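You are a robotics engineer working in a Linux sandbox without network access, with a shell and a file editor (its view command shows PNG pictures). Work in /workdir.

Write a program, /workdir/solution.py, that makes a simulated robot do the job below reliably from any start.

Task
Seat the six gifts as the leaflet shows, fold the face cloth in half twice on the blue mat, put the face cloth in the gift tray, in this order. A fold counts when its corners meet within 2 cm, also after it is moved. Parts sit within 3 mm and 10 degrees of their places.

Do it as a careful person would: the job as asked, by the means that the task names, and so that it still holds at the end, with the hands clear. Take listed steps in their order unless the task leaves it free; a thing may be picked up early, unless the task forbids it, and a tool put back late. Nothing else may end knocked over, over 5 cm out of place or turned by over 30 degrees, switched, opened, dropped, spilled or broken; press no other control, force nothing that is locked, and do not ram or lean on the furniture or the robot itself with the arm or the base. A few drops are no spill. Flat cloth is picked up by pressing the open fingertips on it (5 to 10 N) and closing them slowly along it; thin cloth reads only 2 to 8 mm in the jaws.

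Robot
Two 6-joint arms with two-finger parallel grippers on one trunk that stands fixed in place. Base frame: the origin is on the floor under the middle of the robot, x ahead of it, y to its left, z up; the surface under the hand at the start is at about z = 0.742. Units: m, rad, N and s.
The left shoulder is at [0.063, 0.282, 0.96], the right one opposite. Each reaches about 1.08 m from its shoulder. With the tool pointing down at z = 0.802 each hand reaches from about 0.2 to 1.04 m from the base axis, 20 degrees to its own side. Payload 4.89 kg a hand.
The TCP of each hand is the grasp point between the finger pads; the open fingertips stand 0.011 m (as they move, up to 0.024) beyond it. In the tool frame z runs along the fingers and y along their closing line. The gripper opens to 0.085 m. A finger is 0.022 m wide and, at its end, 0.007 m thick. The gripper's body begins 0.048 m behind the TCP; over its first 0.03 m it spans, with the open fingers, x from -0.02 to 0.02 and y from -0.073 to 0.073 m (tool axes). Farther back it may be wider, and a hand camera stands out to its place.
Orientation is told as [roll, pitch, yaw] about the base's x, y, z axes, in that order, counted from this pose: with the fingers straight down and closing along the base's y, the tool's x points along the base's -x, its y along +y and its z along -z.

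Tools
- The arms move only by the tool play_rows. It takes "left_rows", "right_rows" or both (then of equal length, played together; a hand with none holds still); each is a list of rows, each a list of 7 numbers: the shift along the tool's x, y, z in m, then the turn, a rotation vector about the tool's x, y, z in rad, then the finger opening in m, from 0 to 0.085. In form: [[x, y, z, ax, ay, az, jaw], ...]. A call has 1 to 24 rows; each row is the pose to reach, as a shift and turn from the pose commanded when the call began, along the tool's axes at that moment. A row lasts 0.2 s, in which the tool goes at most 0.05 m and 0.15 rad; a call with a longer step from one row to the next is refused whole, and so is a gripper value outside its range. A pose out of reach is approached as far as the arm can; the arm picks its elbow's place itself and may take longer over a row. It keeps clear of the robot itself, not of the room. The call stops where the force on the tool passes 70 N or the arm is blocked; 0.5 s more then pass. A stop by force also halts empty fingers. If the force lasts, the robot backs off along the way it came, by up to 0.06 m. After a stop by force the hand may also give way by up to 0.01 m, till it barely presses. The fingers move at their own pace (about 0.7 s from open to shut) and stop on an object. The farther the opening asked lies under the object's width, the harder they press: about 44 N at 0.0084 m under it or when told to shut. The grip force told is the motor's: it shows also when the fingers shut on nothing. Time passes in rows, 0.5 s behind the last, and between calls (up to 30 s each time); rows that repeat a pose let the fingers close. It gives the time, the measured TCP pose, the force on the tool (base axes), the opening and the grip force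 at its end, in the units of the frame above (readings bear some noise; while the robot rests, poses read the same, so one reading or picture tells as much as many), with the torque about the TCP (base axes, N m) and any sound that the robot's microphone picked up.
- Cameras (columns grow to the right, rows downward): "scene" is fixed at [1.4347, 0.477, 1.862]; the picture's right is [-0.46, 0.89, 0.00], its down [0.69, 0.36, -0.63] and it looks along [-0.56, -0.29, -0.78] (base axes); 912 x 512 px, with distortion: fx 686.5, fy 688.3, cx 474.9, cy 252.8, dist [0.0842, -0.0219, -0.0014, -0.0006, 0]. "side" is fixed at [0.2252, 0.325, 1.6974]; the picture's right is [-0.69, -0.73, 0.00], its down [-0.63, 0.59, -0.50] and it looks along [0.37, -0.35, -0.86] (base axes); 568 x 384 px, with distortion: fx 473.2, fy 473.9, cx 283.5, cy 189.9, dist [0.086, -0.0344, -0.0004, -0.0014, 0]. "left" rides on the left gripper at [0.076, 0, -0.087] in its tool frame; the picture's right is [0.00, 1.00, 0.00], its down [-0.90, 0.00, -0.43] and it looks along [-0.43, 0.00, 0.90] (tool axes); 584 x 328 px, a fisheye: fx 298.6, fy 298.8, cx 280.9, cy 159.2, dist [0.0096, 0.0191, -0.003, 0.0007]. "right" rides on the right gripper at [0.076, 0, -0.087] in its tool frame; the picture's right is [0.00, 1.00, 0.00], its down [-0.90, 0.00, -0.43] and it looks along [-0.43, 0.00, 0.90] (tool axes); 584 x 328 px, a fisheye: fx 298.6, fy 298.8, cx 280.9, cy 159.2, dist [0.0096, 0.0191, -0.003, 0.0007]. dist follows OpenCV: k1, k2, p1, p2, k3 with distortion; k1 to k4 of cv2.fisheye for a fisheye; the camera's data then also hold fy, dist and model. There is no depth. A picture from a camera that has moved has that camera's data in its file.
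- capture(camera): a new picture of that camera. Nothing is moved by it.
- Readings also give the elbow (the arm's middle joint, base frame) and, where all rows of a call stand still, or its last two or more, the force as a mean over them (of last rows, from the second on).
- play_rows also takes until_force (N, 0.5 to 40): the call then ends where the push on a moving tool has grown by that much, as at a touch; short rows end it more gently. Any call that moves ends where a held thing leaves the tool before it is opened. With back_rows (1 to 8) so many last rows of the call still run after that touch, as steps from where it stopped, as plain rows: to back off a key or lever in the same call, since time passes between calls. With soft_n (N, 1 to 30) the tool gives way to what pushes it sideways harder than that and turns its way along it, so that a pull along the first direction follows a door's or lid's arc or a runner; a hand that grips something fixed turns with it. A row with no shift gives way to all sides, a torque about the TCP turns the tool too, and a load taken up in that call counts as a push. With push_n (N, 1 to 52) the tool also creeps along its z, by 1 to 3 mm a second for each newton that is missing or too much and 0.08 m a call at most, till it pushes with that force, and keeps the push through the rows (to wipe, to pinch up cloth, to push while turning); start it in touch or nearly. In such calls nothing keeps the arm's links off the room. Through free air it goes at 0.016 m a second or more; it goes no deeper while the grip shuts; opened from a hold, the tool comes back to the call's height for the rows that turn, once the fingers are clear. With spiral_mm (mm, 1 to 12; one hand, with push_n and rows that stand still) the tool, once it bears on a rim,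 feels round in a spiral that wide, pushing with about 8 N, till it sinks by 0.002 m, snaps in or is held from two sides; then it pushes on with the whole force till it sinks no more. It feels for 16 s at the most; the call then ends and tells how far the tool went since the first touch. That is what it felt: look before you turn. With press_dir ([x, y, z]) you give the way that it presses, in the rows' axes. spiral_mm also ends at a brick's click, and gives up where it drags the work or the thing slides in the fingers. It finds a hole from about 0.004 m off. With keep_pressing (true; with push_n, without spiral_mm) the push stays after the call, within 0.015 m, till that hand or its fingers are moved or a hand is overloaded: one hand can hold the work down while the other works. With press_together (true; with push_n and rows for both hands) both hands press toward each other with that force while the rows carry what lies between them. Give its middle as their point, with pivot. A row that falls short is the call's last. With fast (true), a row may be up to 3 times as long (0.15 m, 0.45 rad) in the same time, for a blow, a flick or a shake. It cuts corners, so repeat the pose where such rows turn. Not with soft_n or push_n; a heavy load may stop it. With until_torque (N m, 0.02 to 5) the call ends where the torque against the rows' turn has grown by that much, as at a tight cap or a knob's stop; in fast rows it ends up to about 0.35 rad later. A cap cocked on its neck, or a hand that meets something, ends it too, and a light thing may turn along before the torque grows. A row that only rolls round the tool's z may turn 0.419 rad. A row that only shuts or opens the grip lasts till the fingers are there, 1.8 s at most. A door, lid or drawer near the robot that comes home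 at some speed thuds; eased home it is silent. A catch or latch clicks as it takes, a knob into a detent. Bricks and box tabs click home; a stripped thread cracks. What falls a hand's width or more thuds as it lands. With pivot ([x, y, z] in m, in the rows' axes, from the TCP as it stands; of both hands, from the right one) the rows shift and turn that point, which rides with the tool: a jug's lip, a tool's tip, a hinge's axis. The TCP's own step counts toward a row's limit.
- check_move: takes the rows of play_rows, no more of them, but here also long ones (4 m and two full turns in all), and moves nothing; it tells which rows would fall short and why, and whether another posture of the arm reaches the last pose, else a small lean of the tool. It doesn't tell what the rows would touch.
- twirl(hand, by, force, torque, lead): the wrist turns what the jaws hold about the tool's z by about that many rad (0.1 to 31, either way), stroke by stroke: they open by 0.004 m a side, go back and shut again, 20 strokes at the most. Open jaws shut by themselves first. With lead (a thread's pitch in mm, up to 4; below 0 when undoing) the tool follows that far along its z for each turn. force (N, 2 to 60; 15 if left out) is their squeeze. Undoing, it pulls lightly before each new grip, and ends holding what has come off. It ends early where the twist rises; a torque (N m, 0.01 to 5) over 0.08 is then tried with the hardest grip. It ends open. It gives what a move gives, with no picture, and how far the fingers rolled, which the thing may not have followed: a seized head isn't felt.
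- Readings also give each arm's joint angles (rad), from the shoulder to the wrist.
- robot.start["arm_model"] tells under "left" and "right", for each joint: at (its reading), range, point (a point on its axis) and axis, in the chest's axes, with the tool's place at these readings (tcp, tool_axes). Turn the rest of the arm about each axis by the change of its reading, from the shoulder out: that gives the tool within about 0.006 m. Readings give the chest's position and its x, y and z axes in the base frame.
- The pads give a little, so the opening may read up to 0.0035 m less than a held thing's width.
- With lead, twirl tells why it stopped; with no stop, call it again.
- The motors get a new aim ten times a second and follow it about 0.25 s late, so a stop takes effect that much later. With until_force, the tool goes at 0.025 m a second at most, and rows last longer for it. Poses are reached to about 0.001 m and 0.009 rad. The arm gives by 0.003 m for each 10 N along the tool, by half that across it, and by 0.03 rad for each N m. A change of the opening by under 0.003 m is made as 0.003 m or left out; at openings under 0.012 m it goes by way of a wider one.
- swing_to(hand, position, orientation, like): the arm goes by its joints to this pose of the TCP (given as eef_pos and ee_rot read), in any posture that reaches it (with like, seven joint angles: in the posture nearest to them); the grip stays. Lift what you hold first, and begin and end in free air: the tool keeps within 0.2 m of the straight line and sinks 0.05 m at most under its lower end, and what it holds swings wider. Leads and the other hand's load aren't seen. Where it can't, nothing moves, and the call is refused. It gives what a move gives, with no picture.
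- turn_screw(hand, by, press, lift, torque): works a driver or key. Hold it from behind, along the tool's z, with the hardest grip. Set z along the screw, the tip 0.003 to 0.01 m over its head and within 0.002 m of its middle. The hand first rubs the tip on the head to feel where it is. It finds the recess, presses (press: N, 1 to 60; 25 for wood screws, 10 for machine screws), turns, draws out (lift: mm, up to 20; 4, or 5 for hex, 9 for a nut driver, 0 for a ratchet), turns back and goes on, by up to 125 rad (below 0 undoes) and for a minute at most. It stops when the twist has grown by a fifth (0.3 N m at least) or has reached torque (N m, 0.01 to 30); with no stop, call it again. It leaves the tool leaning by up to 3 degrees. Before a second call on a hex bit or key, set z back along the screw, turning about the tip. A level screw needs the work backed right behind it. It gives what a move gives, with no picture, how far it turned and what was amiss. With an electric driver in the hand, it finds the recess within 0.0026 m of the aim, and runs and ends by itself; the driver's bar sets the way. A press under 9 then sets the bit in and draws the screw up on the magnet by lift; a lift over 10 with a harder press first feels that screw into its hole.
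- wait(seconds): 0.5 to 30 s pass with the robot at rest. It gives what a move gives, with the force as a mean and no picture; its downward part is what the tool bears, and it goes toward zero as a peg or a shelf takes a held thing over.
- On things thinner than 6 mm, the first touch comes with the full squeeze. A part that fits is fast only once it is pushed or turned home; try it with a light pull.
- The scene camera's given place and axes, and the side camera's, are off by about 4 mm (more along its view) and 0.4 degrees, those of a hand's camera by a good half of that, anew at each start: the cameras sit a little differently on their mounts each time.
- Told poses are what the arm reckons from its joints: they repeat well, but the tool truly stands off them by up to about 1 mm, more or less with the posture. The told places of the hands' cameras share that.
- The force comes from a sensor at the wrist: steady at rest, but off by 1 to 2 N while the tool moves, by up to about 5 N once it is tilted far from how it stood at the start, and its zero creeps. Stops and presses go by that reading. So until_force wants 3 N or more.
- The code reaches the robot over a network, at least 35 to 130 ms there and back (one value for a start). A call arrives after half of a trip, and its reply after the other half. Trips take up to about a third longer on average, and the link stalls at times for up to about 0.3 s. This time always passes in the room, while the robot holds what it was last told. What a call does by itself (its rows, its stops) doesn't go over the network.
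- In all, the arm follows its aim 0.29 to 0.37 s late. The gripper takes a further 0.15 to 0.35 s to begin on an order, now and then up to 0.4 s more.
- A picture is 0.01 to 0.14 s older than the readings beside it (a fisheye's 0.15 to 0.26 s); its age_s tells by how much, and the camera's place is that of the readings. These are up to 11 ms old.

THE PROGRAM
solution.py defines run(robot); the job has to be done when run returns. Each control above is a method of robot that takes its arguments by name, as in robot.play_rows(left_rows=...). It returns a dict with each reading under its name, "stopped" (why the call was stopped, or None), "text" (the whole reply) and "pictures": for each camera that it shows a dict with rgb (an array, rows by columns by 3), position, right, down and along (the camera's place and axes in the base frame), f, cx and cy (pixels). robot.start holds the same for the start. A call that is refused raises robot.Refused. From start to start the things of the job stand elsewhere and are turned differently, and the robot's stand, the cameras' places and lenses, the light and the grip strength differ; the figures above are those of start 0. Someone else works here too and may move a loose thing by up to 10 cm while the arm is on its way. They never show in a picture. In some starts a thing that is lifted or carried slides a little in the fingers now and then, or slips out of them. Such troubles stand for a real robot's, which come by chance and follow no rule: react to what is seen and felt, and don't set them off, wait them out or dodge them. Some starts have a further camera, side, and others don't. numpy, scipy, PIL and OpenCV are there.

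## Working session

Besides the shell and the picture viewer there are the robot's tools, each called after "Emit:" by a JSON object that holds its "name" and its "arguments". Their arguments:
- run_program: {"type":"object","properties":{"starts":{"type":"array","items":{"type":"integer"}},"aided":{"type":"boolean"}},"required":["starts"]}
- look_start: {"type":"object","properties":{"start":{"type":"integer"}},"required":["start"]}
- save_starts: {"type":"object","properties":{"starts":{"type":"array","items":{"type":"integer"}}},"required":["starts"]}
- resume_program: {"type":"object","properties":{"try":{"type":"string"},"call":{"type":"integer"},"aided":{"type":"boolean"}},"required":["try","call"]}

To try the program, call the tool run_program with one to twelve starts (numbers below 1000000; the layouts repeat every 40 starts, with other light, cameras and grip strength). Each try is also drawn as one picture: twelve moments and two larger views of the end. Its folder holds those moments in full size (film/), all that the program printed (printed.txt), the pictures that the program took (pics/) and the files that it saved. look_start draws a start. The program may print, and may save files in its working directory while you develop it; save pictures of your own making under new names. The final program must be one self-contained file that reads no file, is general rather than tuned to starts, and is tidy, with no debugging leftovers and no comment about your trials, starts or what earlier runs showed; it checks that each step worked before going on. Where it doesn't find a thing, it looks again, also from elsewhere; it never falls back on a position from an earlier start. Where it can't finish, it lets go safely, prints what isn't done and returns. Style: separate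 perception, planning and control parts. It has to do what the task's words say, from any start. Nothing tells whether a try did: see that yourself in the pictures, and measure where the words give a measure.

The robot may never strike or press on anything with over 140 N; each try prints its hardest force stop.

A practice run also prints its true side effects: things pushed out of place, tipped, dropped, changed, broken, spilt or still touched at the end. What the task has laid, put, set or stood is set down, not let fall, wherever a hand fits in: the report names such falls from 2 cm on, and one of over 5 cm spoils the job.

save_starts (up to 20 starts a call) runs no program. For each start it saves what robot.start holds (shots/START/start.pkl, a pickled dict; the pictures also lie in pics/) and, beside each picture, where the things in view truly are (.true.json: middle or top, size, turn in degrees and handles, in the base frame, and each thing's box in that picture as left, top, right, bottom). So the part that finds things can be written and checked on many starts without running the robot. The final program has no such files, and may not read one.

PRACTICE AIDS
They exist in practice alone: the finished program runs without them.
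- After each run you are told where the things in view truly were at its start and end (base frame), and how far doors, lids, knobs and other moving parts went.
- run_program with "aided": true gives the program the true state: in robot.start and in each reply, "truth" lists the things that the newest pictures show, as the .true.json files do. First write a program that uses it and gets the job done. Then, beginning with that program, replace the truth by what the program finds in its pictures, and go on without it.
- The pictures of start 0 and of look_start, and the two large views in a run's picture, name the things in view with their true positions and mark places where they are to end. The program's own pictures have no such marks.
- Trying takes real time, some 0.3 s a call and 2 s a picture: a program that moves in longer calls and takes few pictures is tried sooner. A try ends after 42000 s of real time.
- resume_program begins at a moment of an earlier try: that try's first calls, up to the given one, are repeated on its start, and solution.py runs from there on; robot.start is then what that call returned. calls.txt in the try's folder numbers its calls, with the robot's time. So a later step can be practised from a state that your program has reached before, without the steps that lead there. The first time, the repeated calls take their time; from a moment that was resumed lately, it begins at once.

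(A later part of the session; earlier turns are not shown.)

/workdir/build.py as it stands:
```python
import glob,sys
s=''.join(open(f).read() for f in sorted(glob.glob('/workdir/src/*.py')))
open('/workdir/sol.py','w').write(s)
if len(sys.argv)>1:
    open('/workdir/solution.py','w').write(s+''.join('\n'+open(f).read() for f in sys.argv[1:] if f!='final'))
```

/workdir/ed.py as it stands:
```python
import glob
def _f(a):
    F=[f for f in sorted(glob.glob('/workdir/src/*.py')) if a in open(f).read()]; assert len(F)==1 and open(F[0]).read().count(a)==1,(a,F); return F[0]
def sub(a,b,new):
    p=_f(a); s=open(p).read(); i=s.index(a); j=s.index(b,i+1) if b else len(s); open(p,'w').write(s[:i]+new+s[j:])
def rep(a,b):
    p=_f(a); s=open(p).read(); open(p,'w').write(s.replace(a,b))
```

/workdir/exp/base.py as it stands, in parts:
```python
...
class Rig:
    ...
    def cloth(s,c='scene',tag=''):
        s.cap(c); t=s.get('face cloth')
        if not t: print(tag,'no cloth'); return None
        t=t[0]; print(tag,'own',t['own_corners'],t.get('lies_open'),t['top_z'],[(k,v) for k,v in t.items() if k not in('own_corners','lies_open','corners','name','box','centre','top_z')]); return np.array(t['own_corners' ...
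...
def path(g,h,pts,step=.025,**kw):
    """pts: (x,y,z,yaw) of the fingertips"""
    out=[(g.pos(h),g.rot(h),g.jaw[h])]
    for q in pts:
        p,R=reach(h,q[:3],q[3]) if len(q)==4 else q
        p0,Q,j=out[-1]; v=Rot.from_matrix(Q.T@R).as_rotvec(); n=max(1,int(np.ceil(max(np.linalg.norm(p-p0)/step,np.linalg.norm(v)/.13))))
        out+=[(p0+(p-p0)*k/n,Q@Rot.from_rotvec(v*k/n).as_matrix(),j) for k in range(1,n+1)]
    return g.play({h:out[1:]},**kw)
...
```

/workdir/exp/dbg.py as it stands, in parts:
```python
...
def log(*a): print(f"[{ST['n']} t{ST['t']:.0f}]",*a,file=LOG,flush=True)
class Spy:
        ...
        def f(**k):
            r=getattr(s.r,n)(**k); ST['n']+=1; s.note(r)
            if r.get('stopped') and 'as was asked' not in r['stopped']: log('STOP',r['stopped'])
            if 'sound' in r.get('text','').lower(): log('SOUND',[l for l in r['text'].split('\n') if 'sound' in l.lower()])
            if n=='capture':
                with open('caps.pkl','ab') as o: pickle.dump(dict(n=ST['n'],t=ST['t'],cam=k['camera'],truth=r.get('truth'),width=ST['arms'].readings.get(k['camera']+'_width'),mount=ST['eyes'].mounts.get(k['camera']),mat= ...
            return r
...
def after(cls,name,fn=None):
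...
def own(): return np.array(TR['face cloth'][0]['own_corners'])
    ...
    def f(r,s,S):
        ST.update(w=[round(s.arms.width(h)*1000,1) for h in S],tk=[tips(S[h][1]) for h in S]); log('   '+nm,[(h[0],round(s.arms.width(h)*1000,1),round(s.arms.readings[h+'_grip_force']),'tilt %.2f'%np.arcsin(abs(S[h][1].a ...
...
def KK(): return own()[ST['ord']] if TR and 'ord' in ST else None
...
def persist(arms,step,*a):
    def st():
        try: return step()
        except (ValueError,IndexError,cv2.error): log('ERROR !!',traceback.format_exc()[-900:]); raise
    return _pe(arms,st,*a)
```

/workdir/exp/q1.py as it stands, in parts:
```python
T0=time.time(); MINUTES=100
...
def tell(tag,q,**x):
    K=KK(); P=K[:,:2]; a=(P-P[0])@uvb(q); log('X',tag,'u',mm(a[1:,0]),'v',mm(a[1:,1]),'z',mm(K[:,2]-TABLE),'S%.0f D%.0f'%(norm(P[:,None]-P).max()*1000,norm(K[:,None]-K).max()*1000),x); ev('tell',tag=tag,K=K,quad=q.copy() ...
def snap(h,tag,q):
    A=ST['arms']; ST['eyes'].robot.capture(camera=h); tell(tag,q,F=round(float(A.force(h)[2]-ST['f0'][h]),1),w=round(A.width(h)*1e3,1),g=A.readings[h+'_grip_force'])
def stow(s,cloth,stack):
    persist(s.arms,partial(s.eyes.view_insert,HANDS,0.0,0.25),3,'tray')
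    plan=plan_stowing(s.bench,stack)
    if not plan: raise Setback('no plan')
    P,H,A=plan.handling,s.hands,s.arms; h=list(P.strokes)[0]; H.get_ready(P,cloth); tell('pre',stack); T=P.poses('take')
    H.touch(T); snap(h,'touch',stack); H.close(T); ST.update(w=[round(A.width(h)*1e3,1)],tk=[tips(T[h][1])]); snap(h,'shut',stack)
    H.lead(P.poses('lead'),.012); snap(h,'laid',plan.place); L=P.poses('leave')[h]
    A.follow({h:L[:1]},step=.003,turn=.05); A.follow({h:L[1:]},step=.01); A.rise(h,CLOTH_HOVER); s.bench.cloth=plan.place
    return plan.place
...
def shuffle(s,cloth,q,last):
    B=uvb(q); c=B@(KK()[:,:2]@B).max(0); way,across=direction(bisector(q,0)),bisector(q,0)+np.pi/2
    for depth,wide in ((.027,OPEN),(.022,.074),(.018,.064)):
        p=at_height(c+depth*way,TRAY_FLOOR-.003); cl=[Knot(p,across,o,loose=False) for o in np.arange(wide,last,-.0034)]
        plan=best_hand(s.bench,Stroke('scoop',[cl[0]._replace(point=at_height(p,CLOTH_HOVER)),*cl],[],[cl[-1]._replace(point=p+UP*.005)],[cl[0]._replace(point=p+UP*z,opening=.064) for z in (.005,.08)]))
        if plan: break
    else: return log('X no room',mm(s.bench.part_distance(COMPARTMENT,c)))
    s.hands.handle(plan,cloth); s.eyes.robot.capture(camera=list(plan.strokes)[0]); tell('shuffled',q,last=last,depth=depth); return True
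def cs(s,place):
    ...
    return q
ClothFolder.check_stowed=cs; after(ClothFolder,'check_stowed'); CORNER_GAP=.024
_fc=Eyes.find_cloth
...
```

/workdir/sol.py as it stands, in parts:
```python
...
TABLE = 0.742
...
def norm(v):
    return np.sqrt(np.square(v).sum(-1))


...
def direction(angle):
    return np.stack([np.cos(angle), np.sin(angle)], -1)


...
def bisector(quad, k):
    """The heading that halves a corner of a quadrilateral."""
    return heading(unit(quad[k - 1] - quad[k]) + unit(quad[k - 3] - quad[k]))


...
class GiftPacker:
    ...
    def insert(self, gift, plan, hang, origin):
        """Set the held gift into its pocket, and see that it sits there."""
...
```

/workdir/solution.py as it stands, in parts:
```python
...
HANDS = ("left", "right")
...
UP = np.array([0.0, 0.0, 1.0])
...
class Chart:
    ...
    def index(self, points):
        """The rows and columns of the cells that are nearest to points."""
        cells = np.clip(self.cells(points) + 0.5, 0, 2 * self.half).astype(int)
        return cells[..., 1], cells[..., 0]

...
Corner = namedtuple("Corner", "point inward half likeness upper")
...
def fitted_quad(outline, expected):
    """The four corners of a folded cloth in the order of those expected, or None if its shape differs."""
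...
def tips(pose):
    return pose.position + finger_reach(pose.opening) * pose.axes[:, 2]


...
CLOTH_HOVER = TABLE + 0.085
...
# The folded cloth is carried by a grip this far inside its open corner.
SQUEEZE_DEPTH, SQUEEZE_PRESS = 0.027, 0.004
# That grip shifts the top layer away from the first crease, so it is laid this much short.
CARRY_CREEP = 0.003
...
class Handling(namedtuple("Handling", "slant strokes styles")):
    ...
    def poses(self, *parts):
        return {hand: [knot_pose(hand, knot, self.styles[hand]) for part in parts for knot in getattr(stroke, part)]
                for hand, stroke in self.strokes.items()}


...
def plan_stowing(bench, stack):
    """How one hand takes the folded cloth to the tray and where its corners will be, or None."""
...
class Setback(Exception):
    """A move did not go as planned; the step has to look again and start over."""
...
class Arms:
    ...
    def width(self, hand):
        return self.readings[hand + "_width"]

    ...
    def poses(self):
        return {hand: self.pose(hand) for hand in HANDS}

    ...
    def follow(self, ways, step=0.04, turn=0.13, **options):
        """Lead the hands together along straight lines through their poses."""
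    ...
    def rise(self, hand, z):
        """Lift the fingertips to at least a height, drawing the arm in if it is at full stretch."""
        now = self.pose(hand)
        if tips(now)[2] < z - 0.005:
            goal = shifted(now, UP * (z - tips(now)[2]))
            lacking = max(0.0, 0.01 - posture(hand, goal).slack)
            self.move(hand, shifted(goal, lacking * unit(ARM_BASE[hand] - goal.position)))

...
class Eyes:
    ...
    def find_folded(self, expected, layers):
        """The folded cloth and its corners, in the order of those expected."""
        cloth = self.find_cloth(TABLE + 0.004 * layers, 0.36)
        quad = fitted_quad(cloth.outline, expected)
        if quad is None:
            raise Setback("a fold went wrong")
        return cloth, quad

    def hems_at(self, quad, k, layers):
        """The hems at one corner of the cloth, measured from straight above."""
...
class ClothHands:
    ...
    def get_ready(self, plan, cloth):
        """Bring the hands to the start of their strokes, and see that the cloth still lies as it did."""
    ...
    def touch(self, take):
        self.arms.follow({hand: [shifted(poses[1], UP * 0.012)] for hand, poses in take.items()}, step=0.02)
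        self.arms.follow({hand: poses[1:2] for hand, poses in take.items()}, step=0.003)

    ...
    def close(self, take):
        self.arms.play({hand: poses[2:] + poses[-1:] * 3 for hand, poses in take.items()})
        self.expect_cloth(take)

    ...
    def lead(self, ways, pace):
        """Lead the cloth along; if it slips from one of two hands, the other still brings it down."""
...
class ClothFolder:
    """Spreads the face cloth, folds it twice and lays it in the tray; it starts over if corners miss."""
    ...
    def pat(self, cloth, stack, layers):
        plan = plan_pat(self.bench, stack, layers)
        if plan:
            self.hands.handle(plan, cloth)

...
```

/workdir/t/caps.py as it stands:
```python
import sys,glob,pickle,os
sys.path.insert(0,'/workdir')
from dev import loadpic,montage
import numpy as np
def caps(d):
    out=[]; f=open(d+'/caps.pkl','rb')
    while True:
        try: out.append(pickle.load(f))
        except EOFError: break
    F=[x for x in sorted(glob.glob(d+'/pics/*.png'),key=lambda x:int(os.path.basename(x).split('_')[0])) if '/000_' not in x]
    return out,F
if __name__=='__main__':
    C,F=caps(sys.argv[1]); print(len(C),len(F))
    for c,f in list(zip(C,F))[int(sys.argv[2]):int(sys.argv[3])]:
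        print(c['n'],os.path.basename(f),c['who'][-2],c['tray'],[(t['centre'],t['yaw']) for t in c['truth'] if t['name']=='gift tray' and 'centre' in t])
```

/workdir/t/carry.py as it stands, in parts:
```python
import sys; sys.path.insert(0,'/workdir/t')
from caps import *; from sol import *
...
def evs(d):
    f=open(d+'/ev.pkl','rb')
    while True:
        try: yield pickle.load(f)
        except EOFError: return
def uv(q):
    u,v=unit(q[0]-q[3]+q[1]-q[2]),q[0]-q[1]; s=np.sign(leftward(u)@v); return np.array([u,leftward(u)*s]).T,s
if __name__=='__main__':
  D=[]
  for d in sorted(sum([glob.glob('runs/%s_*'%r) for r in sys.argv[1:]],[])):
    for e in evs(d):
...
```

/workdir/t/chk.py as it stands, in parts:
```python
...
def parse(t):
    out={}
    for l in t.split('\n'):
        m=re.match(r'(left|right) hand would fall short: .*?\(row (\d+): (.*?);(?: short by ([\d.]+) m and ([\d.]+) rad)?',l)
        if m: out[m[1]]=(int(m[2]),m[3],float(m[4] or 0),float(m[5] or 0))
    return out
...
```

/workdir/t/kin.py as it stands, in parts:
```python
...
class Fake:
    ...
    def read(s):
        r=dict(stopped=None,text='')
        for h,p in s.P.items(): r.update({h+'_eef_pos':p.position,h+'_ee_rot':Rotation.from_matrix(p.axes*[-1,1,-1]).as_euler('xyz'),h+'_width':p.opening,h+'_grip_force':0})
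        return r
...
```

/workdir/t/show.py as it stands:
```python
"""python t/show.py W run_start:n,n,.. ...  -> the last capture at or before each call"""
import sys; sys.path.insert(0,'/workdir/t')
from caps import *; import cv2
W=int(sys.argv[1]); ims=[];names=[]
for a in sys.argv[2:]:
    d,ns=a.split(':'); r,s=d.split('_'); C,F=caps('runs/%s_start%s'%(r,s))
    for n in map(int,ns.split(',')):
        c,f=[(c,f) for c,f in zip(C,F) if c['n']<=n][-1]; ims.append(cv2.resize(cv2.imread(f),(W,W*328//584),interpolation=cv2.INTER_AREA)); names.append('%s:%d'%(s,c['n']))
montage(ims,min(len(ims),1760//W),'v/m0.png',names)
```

```bash
cd /workdir; cat > t/stage.py <<'E'
import sys; sys.path.insert(0,'/workdir/t')
from carry import *
np.set_printoptions(precision=1,suppress=True,linewidth=200)
R=np.array([[1,1],[1,-1]]).T/2**.5
def rel(e): return np.c_[(e['K'][:,:2]-e['K'][0,:2])@uv(e['quad'])[0]@R,e['K'][:,2]-TABLE]*1e3
S=lambda X,n=2:norm(X[:,:,None,:n]-X[:,None,:,:n]).max((1,2))
def trials(runs):
    T=[]
    for d in sorted(sum([glob.glob('runs/%s_*'%r) for r in runs],[])):
        for e in evs(d):
            if e['kind']!='tell': continue
            if e['tag']=='pre': T.append(dict(d=d,seq=[]))
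            T[-1].setdefault(e['tag'],e); T[-1]['seq'].append(e)
    return [t for t in T if 'pat' in t]
def show(nm,X,X0=None):
    D=X-X0 if X0 is not None else X
    print('%-8s n%d al'%(nm,len(X)),D[:,1:,0].mean(0),D[:,1:,0].std(0),'ac',D[:,1:,1].mean(0),D[:,1:,1].std(0),'z',X[:,:,2].mean(0),'S',np.percentile(S(X),[25,50,75,90]),'<18 %.2f <20 %.2f 3d %.2f'%((S(X)<18).mean(),(S(X)<20).mean(),(S(X,3)<20).mean()))
if __name__=='__main__':
  TT=trials(sys.argv[1:])
  for var in sorted({str(t['pre'].get('var')) for t in TT}):
    T=[t for t in TT if str(t['pre'].get('var'))==var]; print('VAR',var)
    X={k:np.array([rel(t[k]) for t in T]) for k in ('pre','shut','laid','end','pat')}
    show('pre',X['pre'])
    for a,b in zip(X,list(X)[1:]): show(b,X[b],X[a])
    show('total',X['pat'],X['pre'])
    for k in ('touch','shut','laid'): print(k,*[(f,np.percentile([t[k][f] for t in T],[10,50,90]).round(1).tolist()) for f in 'Fwg'])
  for last in (.04,.025,.012):
    P=[(rel(t['seq'][i+1]),rel(t['seq'][i-1])) for t in TT for i,e in enumerate(t['seq'][:-1]) if e['tag']=='shuffled' and e['last']==last]
    if P: show('sh%g'%last,*np.array(P).swapaxes(0,1))
E
python t/stage.py 065; cat runs/065_*/log.txt | grep '!!' | sed 's/^[^]]*] //; s/[0-9.]\+/N/g' | cut -c1-80 | sort | uniq -c | sort -rn | head -20; grep -h ' real ' runs/065_*/log.txt | tr '\n' ' '
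```

```text
VAR None
pre      n41 al [ 6.3  6.9 -3.3] [2.6 3.  2.3] ac [9.1 9.5 1.2] [2.6 3.7 3.1] z [ 3.2  8.4 14.5 23.4] S [13.6 15.1 16.2 17.3] <18 0.90 <20 0.98 3d 0.20
shut     n41 al [-1.9 -1.7 -2.9] [2.5 3.2 4.3] ac [-6.  -6.1 -1.8] [3.4 5.2 3.3] z [ 7.9 16.5 29.5 40. ] S [11.2 13.4 17.  18.9] <18 0.83 <20 0.93 3d 0.00
laid     n41 al [2.6 2.7 2.2] [13.4 13.6 13.6] ac [-0.2 -0.1 -0. ] [2.7 2.6 2.8] z [16.6 25.8 38.9 49.8] S [12.  13.9 18.  19.4] <18 0.73 <20 0.90 3d 0.00
end      n41 al [1.5 3.9 7.1] [2.9 3.8 4. ] ac [ 5.   3.1 -2.7] [6.9 8.9 9.1] z [ 8.  11.9 19.4 28.2] S [15.  15.8 18.6 22.2] <18 0.68 <20 0.80 3d 0.10
pat      n41 al [0.3 0.3 0.6] [0.9 0.9 1. ] ac [ 0.6  0.2 -0.5] [1.4 1.2 1.4] z [ 7.5 11.  17.2 25.1] S [15.1 17.1 20.6 24.4] <18 0.59 <20 0.73 3d 0.17
total    n41 al [2.5 5.2 7. ] [12.1 12.3 13.4] ac [-0.6 -2.9 -5. ] [ 9.2  9.3 10. ] z [ 7.5 11.  17.2 25.1] S [15.1 17.1 20.6 24.4] <18 0.59 <20 0.73 3d 0.17
touch ('F', [5.6, 7.3, 10.8]) ('w', [85.1, 85.6, 85.7]) ('g', [0.2, 0.7, 2.3])
shut ('F', [11.1, 13.8, 20.6]) ('w', [8.3, 10.1, 12.0]) ('g', [19.5, 29.2, 43.4])
laid ('F', [0.1, 0.6, 2.1]) ('w', [8.3, 9.7, 11.3]) ('g', [19.2, 27.1, 42.0])
sh0.04   n15 al [0.3 0.4 0.9] [0.7 1.  1.4] ac [ 0.8  0.6 -0.5] [1.6 2.2 2.8] z [ 7.3 10.3 17.1 24.4] S [15.2 16.8 20.  22. ] <18 0.60 <20 0.67 3d 0.27
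sh0.025  n21 al [0.6 0.6 1.3] [1.1 0.9 0.9] ac [ 0.2  0.4 -0.2] [2.5 2.2 2.7] z [ 7.5 11.5 17.6 25.7] S [16.5 18.  21.  22.8] <18 0.48 <20 0.71 3d 0.00
sh0.012  n23 al [1.3 2.  2.7] [3.  2.7 2.7] ac [ 0.7  0.3 -1.5] [3.2 3.5 3.9] z [ 7.3 11.1 17.6 25.2] S [15.2 18.  21.2 26.1] <18 0.48 <20 0.65 3d 0.17
     28 check_stowed !! again
      8 play !! stopped in row N (right hand): the held thing left the tool; the comma
      5 play !! stopped in row N (left hand): the held thing left the tool; the comman
      5 pinch !! the fingers did not get the face cloth [(N, N), (N, N)]
      2 play !! stopped in row N (left hand): the held thing left the tool; the comma
      2 play !! a hand fell short left (row N: the arm would meet the other arm; short b
      2 find_folded !! a fold went wrong
      1 seat !! the lip balm pot is not in the fingers [(N, N), (N, N)]
      1 seat !! the face cream jar is not in the fingers [(N, N), (N, N)]
      1 seat !! the eye cream pot is not in the fingers [(N, N), (N, N)]
      1 play !! stopped in row N (right hand): the held thing left the tool; the comm
      1 play !! a hand fell short right(row N: the arm would meet the robot's body; shor
      1 play !! a hand fell short right(row N: the arm would meet the other arm; short b
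      1 hems_at !! a corner of the face cloth could not be measured
      1 grope !! the fingers did not get the face cloth [(N, N), (N, N)]
      1 get_ready !! the face cloth has moved
      1 expect_meeting !! its corners lie N mm apart
[1116 t2687] real 6246 [997 t2367] real 5802 [890 t2109] real 5250 [851 t2037] real 4916 [889 t2186] real 5456 [892 t2087] real 4900 [1156 t2797] real 6564 [974 t2167] real 5310 [936 t2327] real 5401 [841 t2026] real 5018 [984 t2261] real 5385 [972 t2228] real 5346 
```

```bash
cd /workdir; cat > /tmp/a.py <<'E'
import sys; sys.path.insert(0,'/workdir/t')
from stage import *
i=lambda a:' '.join('%d'%x for x in np.round(a))
for t in trials(['065']):
    B=uv(t['laid']['quad'])[0]@R; g=t['laid']['quad'][0]+.027*direction(bisector(t['laid']['quad'],0))
    L,E=((t[k]['K'][:,:2]-g)@B*1e3 for k in ('laid','end'))
    print(t['d'][-3:],t['laid']['n'],'pre',i(rel(t['pre'])[1:,1]),'| laid al',i(L[:,0]),'ac',i(L[:,1]),'z',i(rel(t['laid'])[:,2]),'| d',i(E[:,1]-L[:,1]),'| S%d'%S(rel(t['pat'])[None])[0])
E
python /tmp/a.py
```

```text
540 341 pre 7 8 1 | laid al 22 25 20 20 ac 2 2 -4 -2 z 10 19 29 43 | d 0 1 8 -9 | S16
540 720 pre 7 6 -5 | laid al 20 21 24 14 ac -3 4 5 -2 z 16 23 51 57 | d 6 -4 -1 -3 | S12
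540 1044 pre 10 15 5 | laid al 13 22 19 10 ac -1 -2 5 -1 z 14 28 30 49 | d 1 11 -4 -10 | S21
541 322 pre 10 5 -1 | laid al 12 14 23 3 ac -3 3 6 -2 z 16 14 40 55 | d 4 5 -8 -7 | S23
541 674 pre 9 6 -3 | laid al 12 18 22 10 ac -2 3 4 -2 z 17 33 41 48 | d 3 6 -2 -11 | S22
541 933 pre 8 10 -2 | laid al 17 22 20 12 ac -1 5 8 -2 z 24 24 39 49 | d -3 -3 -9 -9 | S16
543 347 pre 5 14 -1 | laid al 13 14 20 10 ac 1 0 2 0 z 13 17 26 44 | d -1 5 5 -4 | S15
543 610 pre 10 8 2 | laid al 21 22 15 5 ac -1 3 -2 -2 z 13 26 50 54 | d 3 8 12 8 | S9
543 826 pre 11 12 2 | laid al 22 20 19 5 ac 0 3 3 -2 z 20 24 30 51 | d -4 -4 -5 -6 | S11
544 346 pre 5 10 0 | laid al 13 19 20 8 ac -1 0 3 -2 z 13 36 43 51 | d -1 3 -5 -11 | S17
544 587 pre 10 5 -4 | laid al 13 13 16 4 ac 0 2 0 -2 z 12 18 48 51 | d -5 5 10 9 | S18
544 784 pre 5 11 8 | laid al 15 22 23 5 ac 0 0 2 0 z 11 16 21 54 | d -1 -2 5 -2 | S14
546 432 pre 9 10 -1 | laid al 16 21 18 0 ac 0 4 -1 -3 z 23 29 50 56 | d 0 6 10 4 | S15
546 680 pre 11 15 2 | laid al 13 14 18 13 ac 1 3 2 -3 z 14 19 36 54 | d -1 4 9 8 | S18
546 868 pre 11 11 4 | laid al 14 20 26 7 ac -3 -1 1 -2 z 20 25 29 55 | d 2 14 6 3 | S17
547 236 pre 8 19 6 | laid al -68 20 25 19 ac -17 4 -1 -3 z 6 28 32 27 | d 0 12 21 7 | S103
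547 416 pre 16 16 4 | laid al 15 22 25 13 ac -4 7 7 -2 z 19 18 34 40 | d -8 8 4 -4 | S27
547 614 pre 8 8 -2 | laid al 16 16 21 5 ac -4 2 4 -4 z 28 26 47 58 | d 9 11 0 -2 | S21
547 828 pre 4 3 -3 | laid al 11 19 20 7 ac -2 0 1 -3 z 12 27 33 53 | d -2 6 -1 -3 | S15
548 362 pre 7 8 2 | laid al 14 19 20 10 ac -1 -2 1 -3 z 13 38 47 53 | d -4 6 -2 -11 | S20
548 563 pre 7 12 1 | laid al 14 16 20 7 ac 1 -1 4 -2 z 12 35 38 51 | d 4 14 4 0 | S15
548 1114 pre 13 10 1 | laid al 14 19 29 20 ac 4 4 -2 -5 z 17 21 32 32 | d -2 4 7 -6 | S24
549 267 pre 12 6 2 | laid al 16 18 21 14 ac -1 4 1 -4 z 24 25 50 50 | d 2 0 -5 -10 | S18
549 435 pre 8 7 1 | laid al 15 25 25 14 ac -2 -3 1 -3 z 23 32 36 55 | d -5 8 3 -3 | S16
549 672 pre 7 9 1 | laid al 13 20 22 4 ac -4 2 3 -4 z 22 25 42 54 | d 4 6 6 -1 | S18
549 911 pre 12 12 5 | laid al 8 23 20 4 ac -2 -2 0 3 z 5 22 32 43 | d 3 -11 -9 -24 | S25
551 262 pre 8 6 3 | laid al 16 22 23 6 ac -4 5 6 -1 z 21 25 43 59 | d -3 9 6 4 | S25
551 573 pre 7 6 -3 | laid al 15 23 25 12 ac 6 0 3 -3 z 7 25 36 46 | d -3 6 3 -1 | S14
551 872 pre 4 12 4 | laid al 17 21 24 6 ac -1 -3 5 0 z 19 31 33 55 | d -2 9 6 3 | S15
554 286 pre 11 8 -2 | laid al 19 22 22 7 ac 0 -5 4 -2 z 13 28 34 49 | d -2 -1 -2 -6 | S14
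554 550 pre 11 9 5 | laid al 15 16 10 -2 ac -1 3 1 0 z 24 27 52 58 | d 1 10 15 8 | S15
554 774 pre 10 9 4 | laid al 14 21 23 10 ac -3 1 3 2 z 27 30 42 48 | d 11 8 0 -4 | S12
556 369 pre 10 8 -2 | laid al 17 21 22 11 ac -2 3 0 -3 z 19 29 40 50 | d -6 -3 -8 -15 | S18
556 562 pre 11 12 4 | laid al 8 18 22 10 ac -2 0 4 -3 z 16 34 39 50 | d -15 -2 -10 -12 | S15
556 780 pre 16 11 7 | laid al 11 12 10 6 ac -1 1 -3 2 z 20 24 41 41 | d 9 14 13 9 | S8
556 963 pre 10 6 -2 | laid al 17 21 20 6 ac 0 2 -4 -3 z 9 16 46 52 | d 0 6 11 9 | S16
557 243 pre 6 7 3 | laid al 19 24 23 12 ac 0 4 0 -2 z 23 28 48 55 | d 7 6 7 5 | S10
557 422 pre 11 7 0 | laid al 13 21 20 13 ac -4 -1 2 -3 z 16 26 44 45 | d 11 15 9 1 | S17
557 600 pre 8 4 0 | laid al 13 23 16 8 ac -2 3 4 -3 z 14 36 42 55 | d -9 -3 -5 -10 | S18
557 802 pre 8 7 -2 | laid al 17 24 23 8 ac -2 2 -6 -4 z 18 27 43 50 | d 3 7 17 8 | S17
557 951 pre 10 19 1 | laid al 17 22 18 16 ac -3 -1 3 -3 z 18 24 24 41 | d 4 -2 -6 -17 | S23
```

```bash
cd /workdir && grep -h -B1 'X shuffled' runs/065_*/log.txt | grep scoop | sed "s/.*', \([0-9.]*\), \([0-9]*\),.*/\1:\2/" | sort -n | tr '\n' ' '; grep -h 'X ' runs/065_start541/log.txt | head -7 | cut -c1-20; python t/show.py 440 065_541:315,318,322,328 065_551:255,258,262,268
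```

```text
13.1:6 13.3:7 13.7:13 14.4:6 14.5:7 14.8:15 14.8:5 15.2:13 15.2:15 15.2:9 15.2:9 15.6:10 15.6:13 15.6:6 15.7:8 15.8:11 16.0:7 16.1:13 16.1:7 16.4:8 16.8:17 17.5:15 17.5:15 26.4:1 26.4:5 26.4:6 26.8:4 27.2:4 27.6:0 27.6:2 27.6:5 27.6:5 27.6:7 27.9:1 27.9:4 28.1:4 28.3:3 28.3:4 28.3:5 28.3:5 28.4:4 28.4:6 28.9:5 28.9:5 40.3:1 40.5:2 40.5:4 40.8:2 40.8:3 41.2:1 41.3:3 41.3:4 42.2:4 42.4:2 42.5:4 42.9:6 43.5:5 43.6:2 44.0:6 [312 t716] X pre u [
[315 t720] X touch u
[317 t728] X shut u 
[322 t746] X laid u 
[326 t752] X end u [
[336 t766] X pat u [
[345 t783] X shuffle
```

View /workdir/v/m0.png

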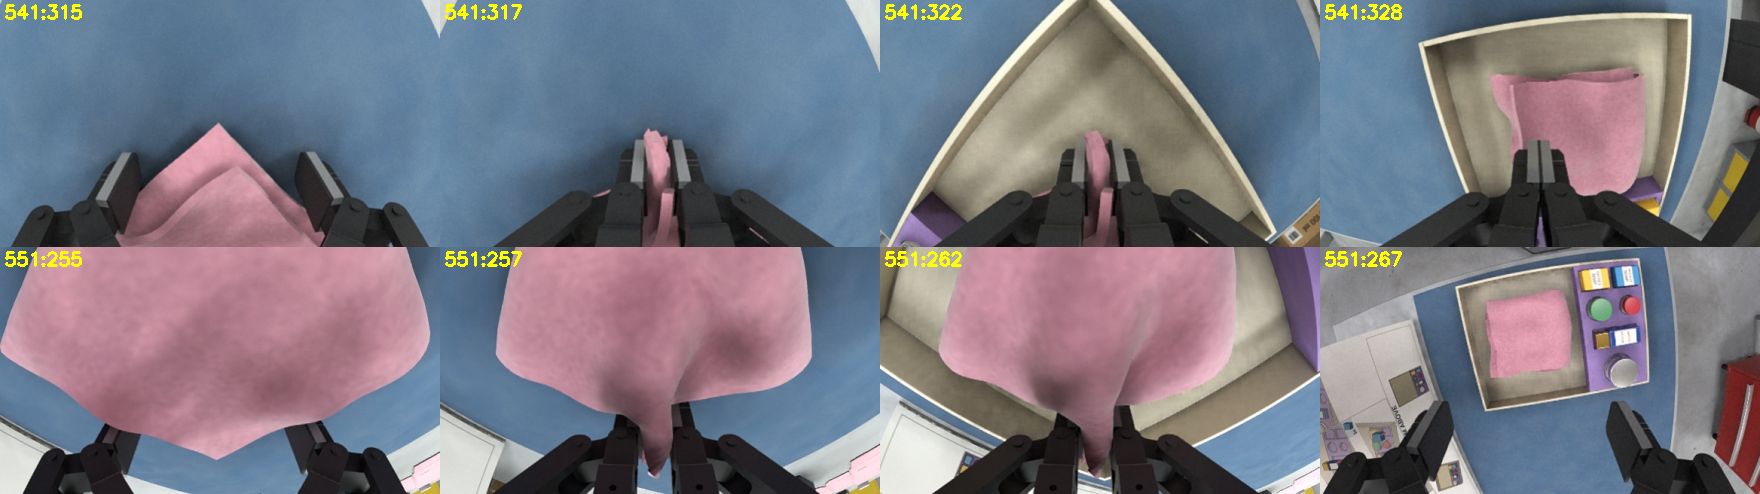

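```bash
cd /workdir && python - <<'E'
from ed import *
rep('SQUEEZE_DEPTH, SQUEEZE_PRESS = 0.027, 0.004\n','SQUEEZE_DEPTH, SQUEEZE_PRESS = 0.027, 0.002\n')
s=open('exp/q1.py').read()
a=s.index('def stow('); b=s.index('ClothFolder.check_stowed=cs')
s=s[:a]+'''VARS={'A':(.027,.020,.002,0),'B':(.020,.014,.002,0),'C':(.03,0.,.006,2),'D':(.020,0.,.006,0)}
_ss=stow_stroke
def stow_stroke(stack,place):
    k=_ss(stack,place); _,w,low,_=VARS[ST['var']]; f=lambda L:[x._replace(opening=max(x.opening,w)) for x in L]
    dn=lambda x:x._replace(point=x.point+UP*(low-.006))
    return k._replace(take=f(k.take),lead=f(k.lead[:-1]+[dn(k.lead[-1])]),leave=[dn(k.leave[0]),k.leave[1]])
def stow(s,cloth,stack):
    global SQUEEZE_DEPTH
    persist(s.arms,partial(s.eyes.view_insert,HANDS,0.0,0.25),3,'tray')
    ST['k']=ST.get('k',ST['n'])+1; var=ST['var']=list(VARS)[ST['k']%len(VARS)]; SQUEEZE_DEPTH,_,_,roll=VARS[var]
    plan=plan_stowing(s.bench,np.roll(fitted_quad(cloth.outline,stack),roll,0) if roll else stack)
    if not plan:
        log('X no plan',var); var=ST['var']='A'; SQUEEZE_DEPTH,_,_,roll=VARS[var]; plan=plan_stowing(s.bench,stack)
    SQUEEZE_DEPTH=.027
    if not plan: raise Setback('no plan')
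    P,H,A=plan.handling,s.hands,s.arms; h=list(P.strokes)[0]; H.get_ready(P,cloth); tell('pre',stack,var=var); T=P.poses('take'); place=np.roll(plan.place,-roll,0)
    H.touch(T); snap(h,'touch',stack); H.close(T); ST.update(w=[round(A.width(h)*1e3,1)],tk=[tips(T[h][1])]); snap(h,'shut',stack)
    W=P.poses('lead')[h]; H.lead({h:W[:3]},.012); s.eyes.robot.capture(camera='scene'); tell('hang',stack)
    H.lead({h:W[3:]},.012); snap(h,'laid',place); L=P.poses('leave')[h]
    A.follow({h:L[:1]},step=.003,turn=.05); A.follow({h:L[1:]},step=.01); A.rise(h,CLOTH_HOVER); s.bench.cloth=place
    return place
ClothFolder.stow=stow; after(ClothFolder,'stow')
_hb=hem_between
def hem_between(a,b,o):
    r=_hb(a,b,o); D=norm(own()[:,None,:2]-[a.point,b.point]); return (r[0]+.3 if D.min(0).max()<.012 and D.argmin(0).sum()%2 and r[0]>.02 else 0.3*r[0]*(D.min(0).max()<.03)*(D.argmin(0).sum()%2)),r[1]
def cs(s,place):
    try: cloth,q=s.eyes.find_folded(place,5)
    except Setback: tell('end',place); tell('pat',place); raise
    tell('end',q); s.pat(cloth,q,5)
    with suppress(Setback): s.eyes.hems_at(q,0,5)
    tell('pat',q); log('DONE min',round((time.time()-T0)/60))
    if time.time()-T0<(MINUTES-20)*60:
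        s.top_corners=[Corner(KK()[3,:2],bisector(q,0),np.pi/4,1.,True)]; raise Setback('again')
    return q
'''+s[b:]
open('exp/q2.py','w').write(s)
E
python build.py exp/dbg.py exp/q2.py && python -c "import ast;ast.parse(open('solution.py').read())"
```

```text
(no output)
```

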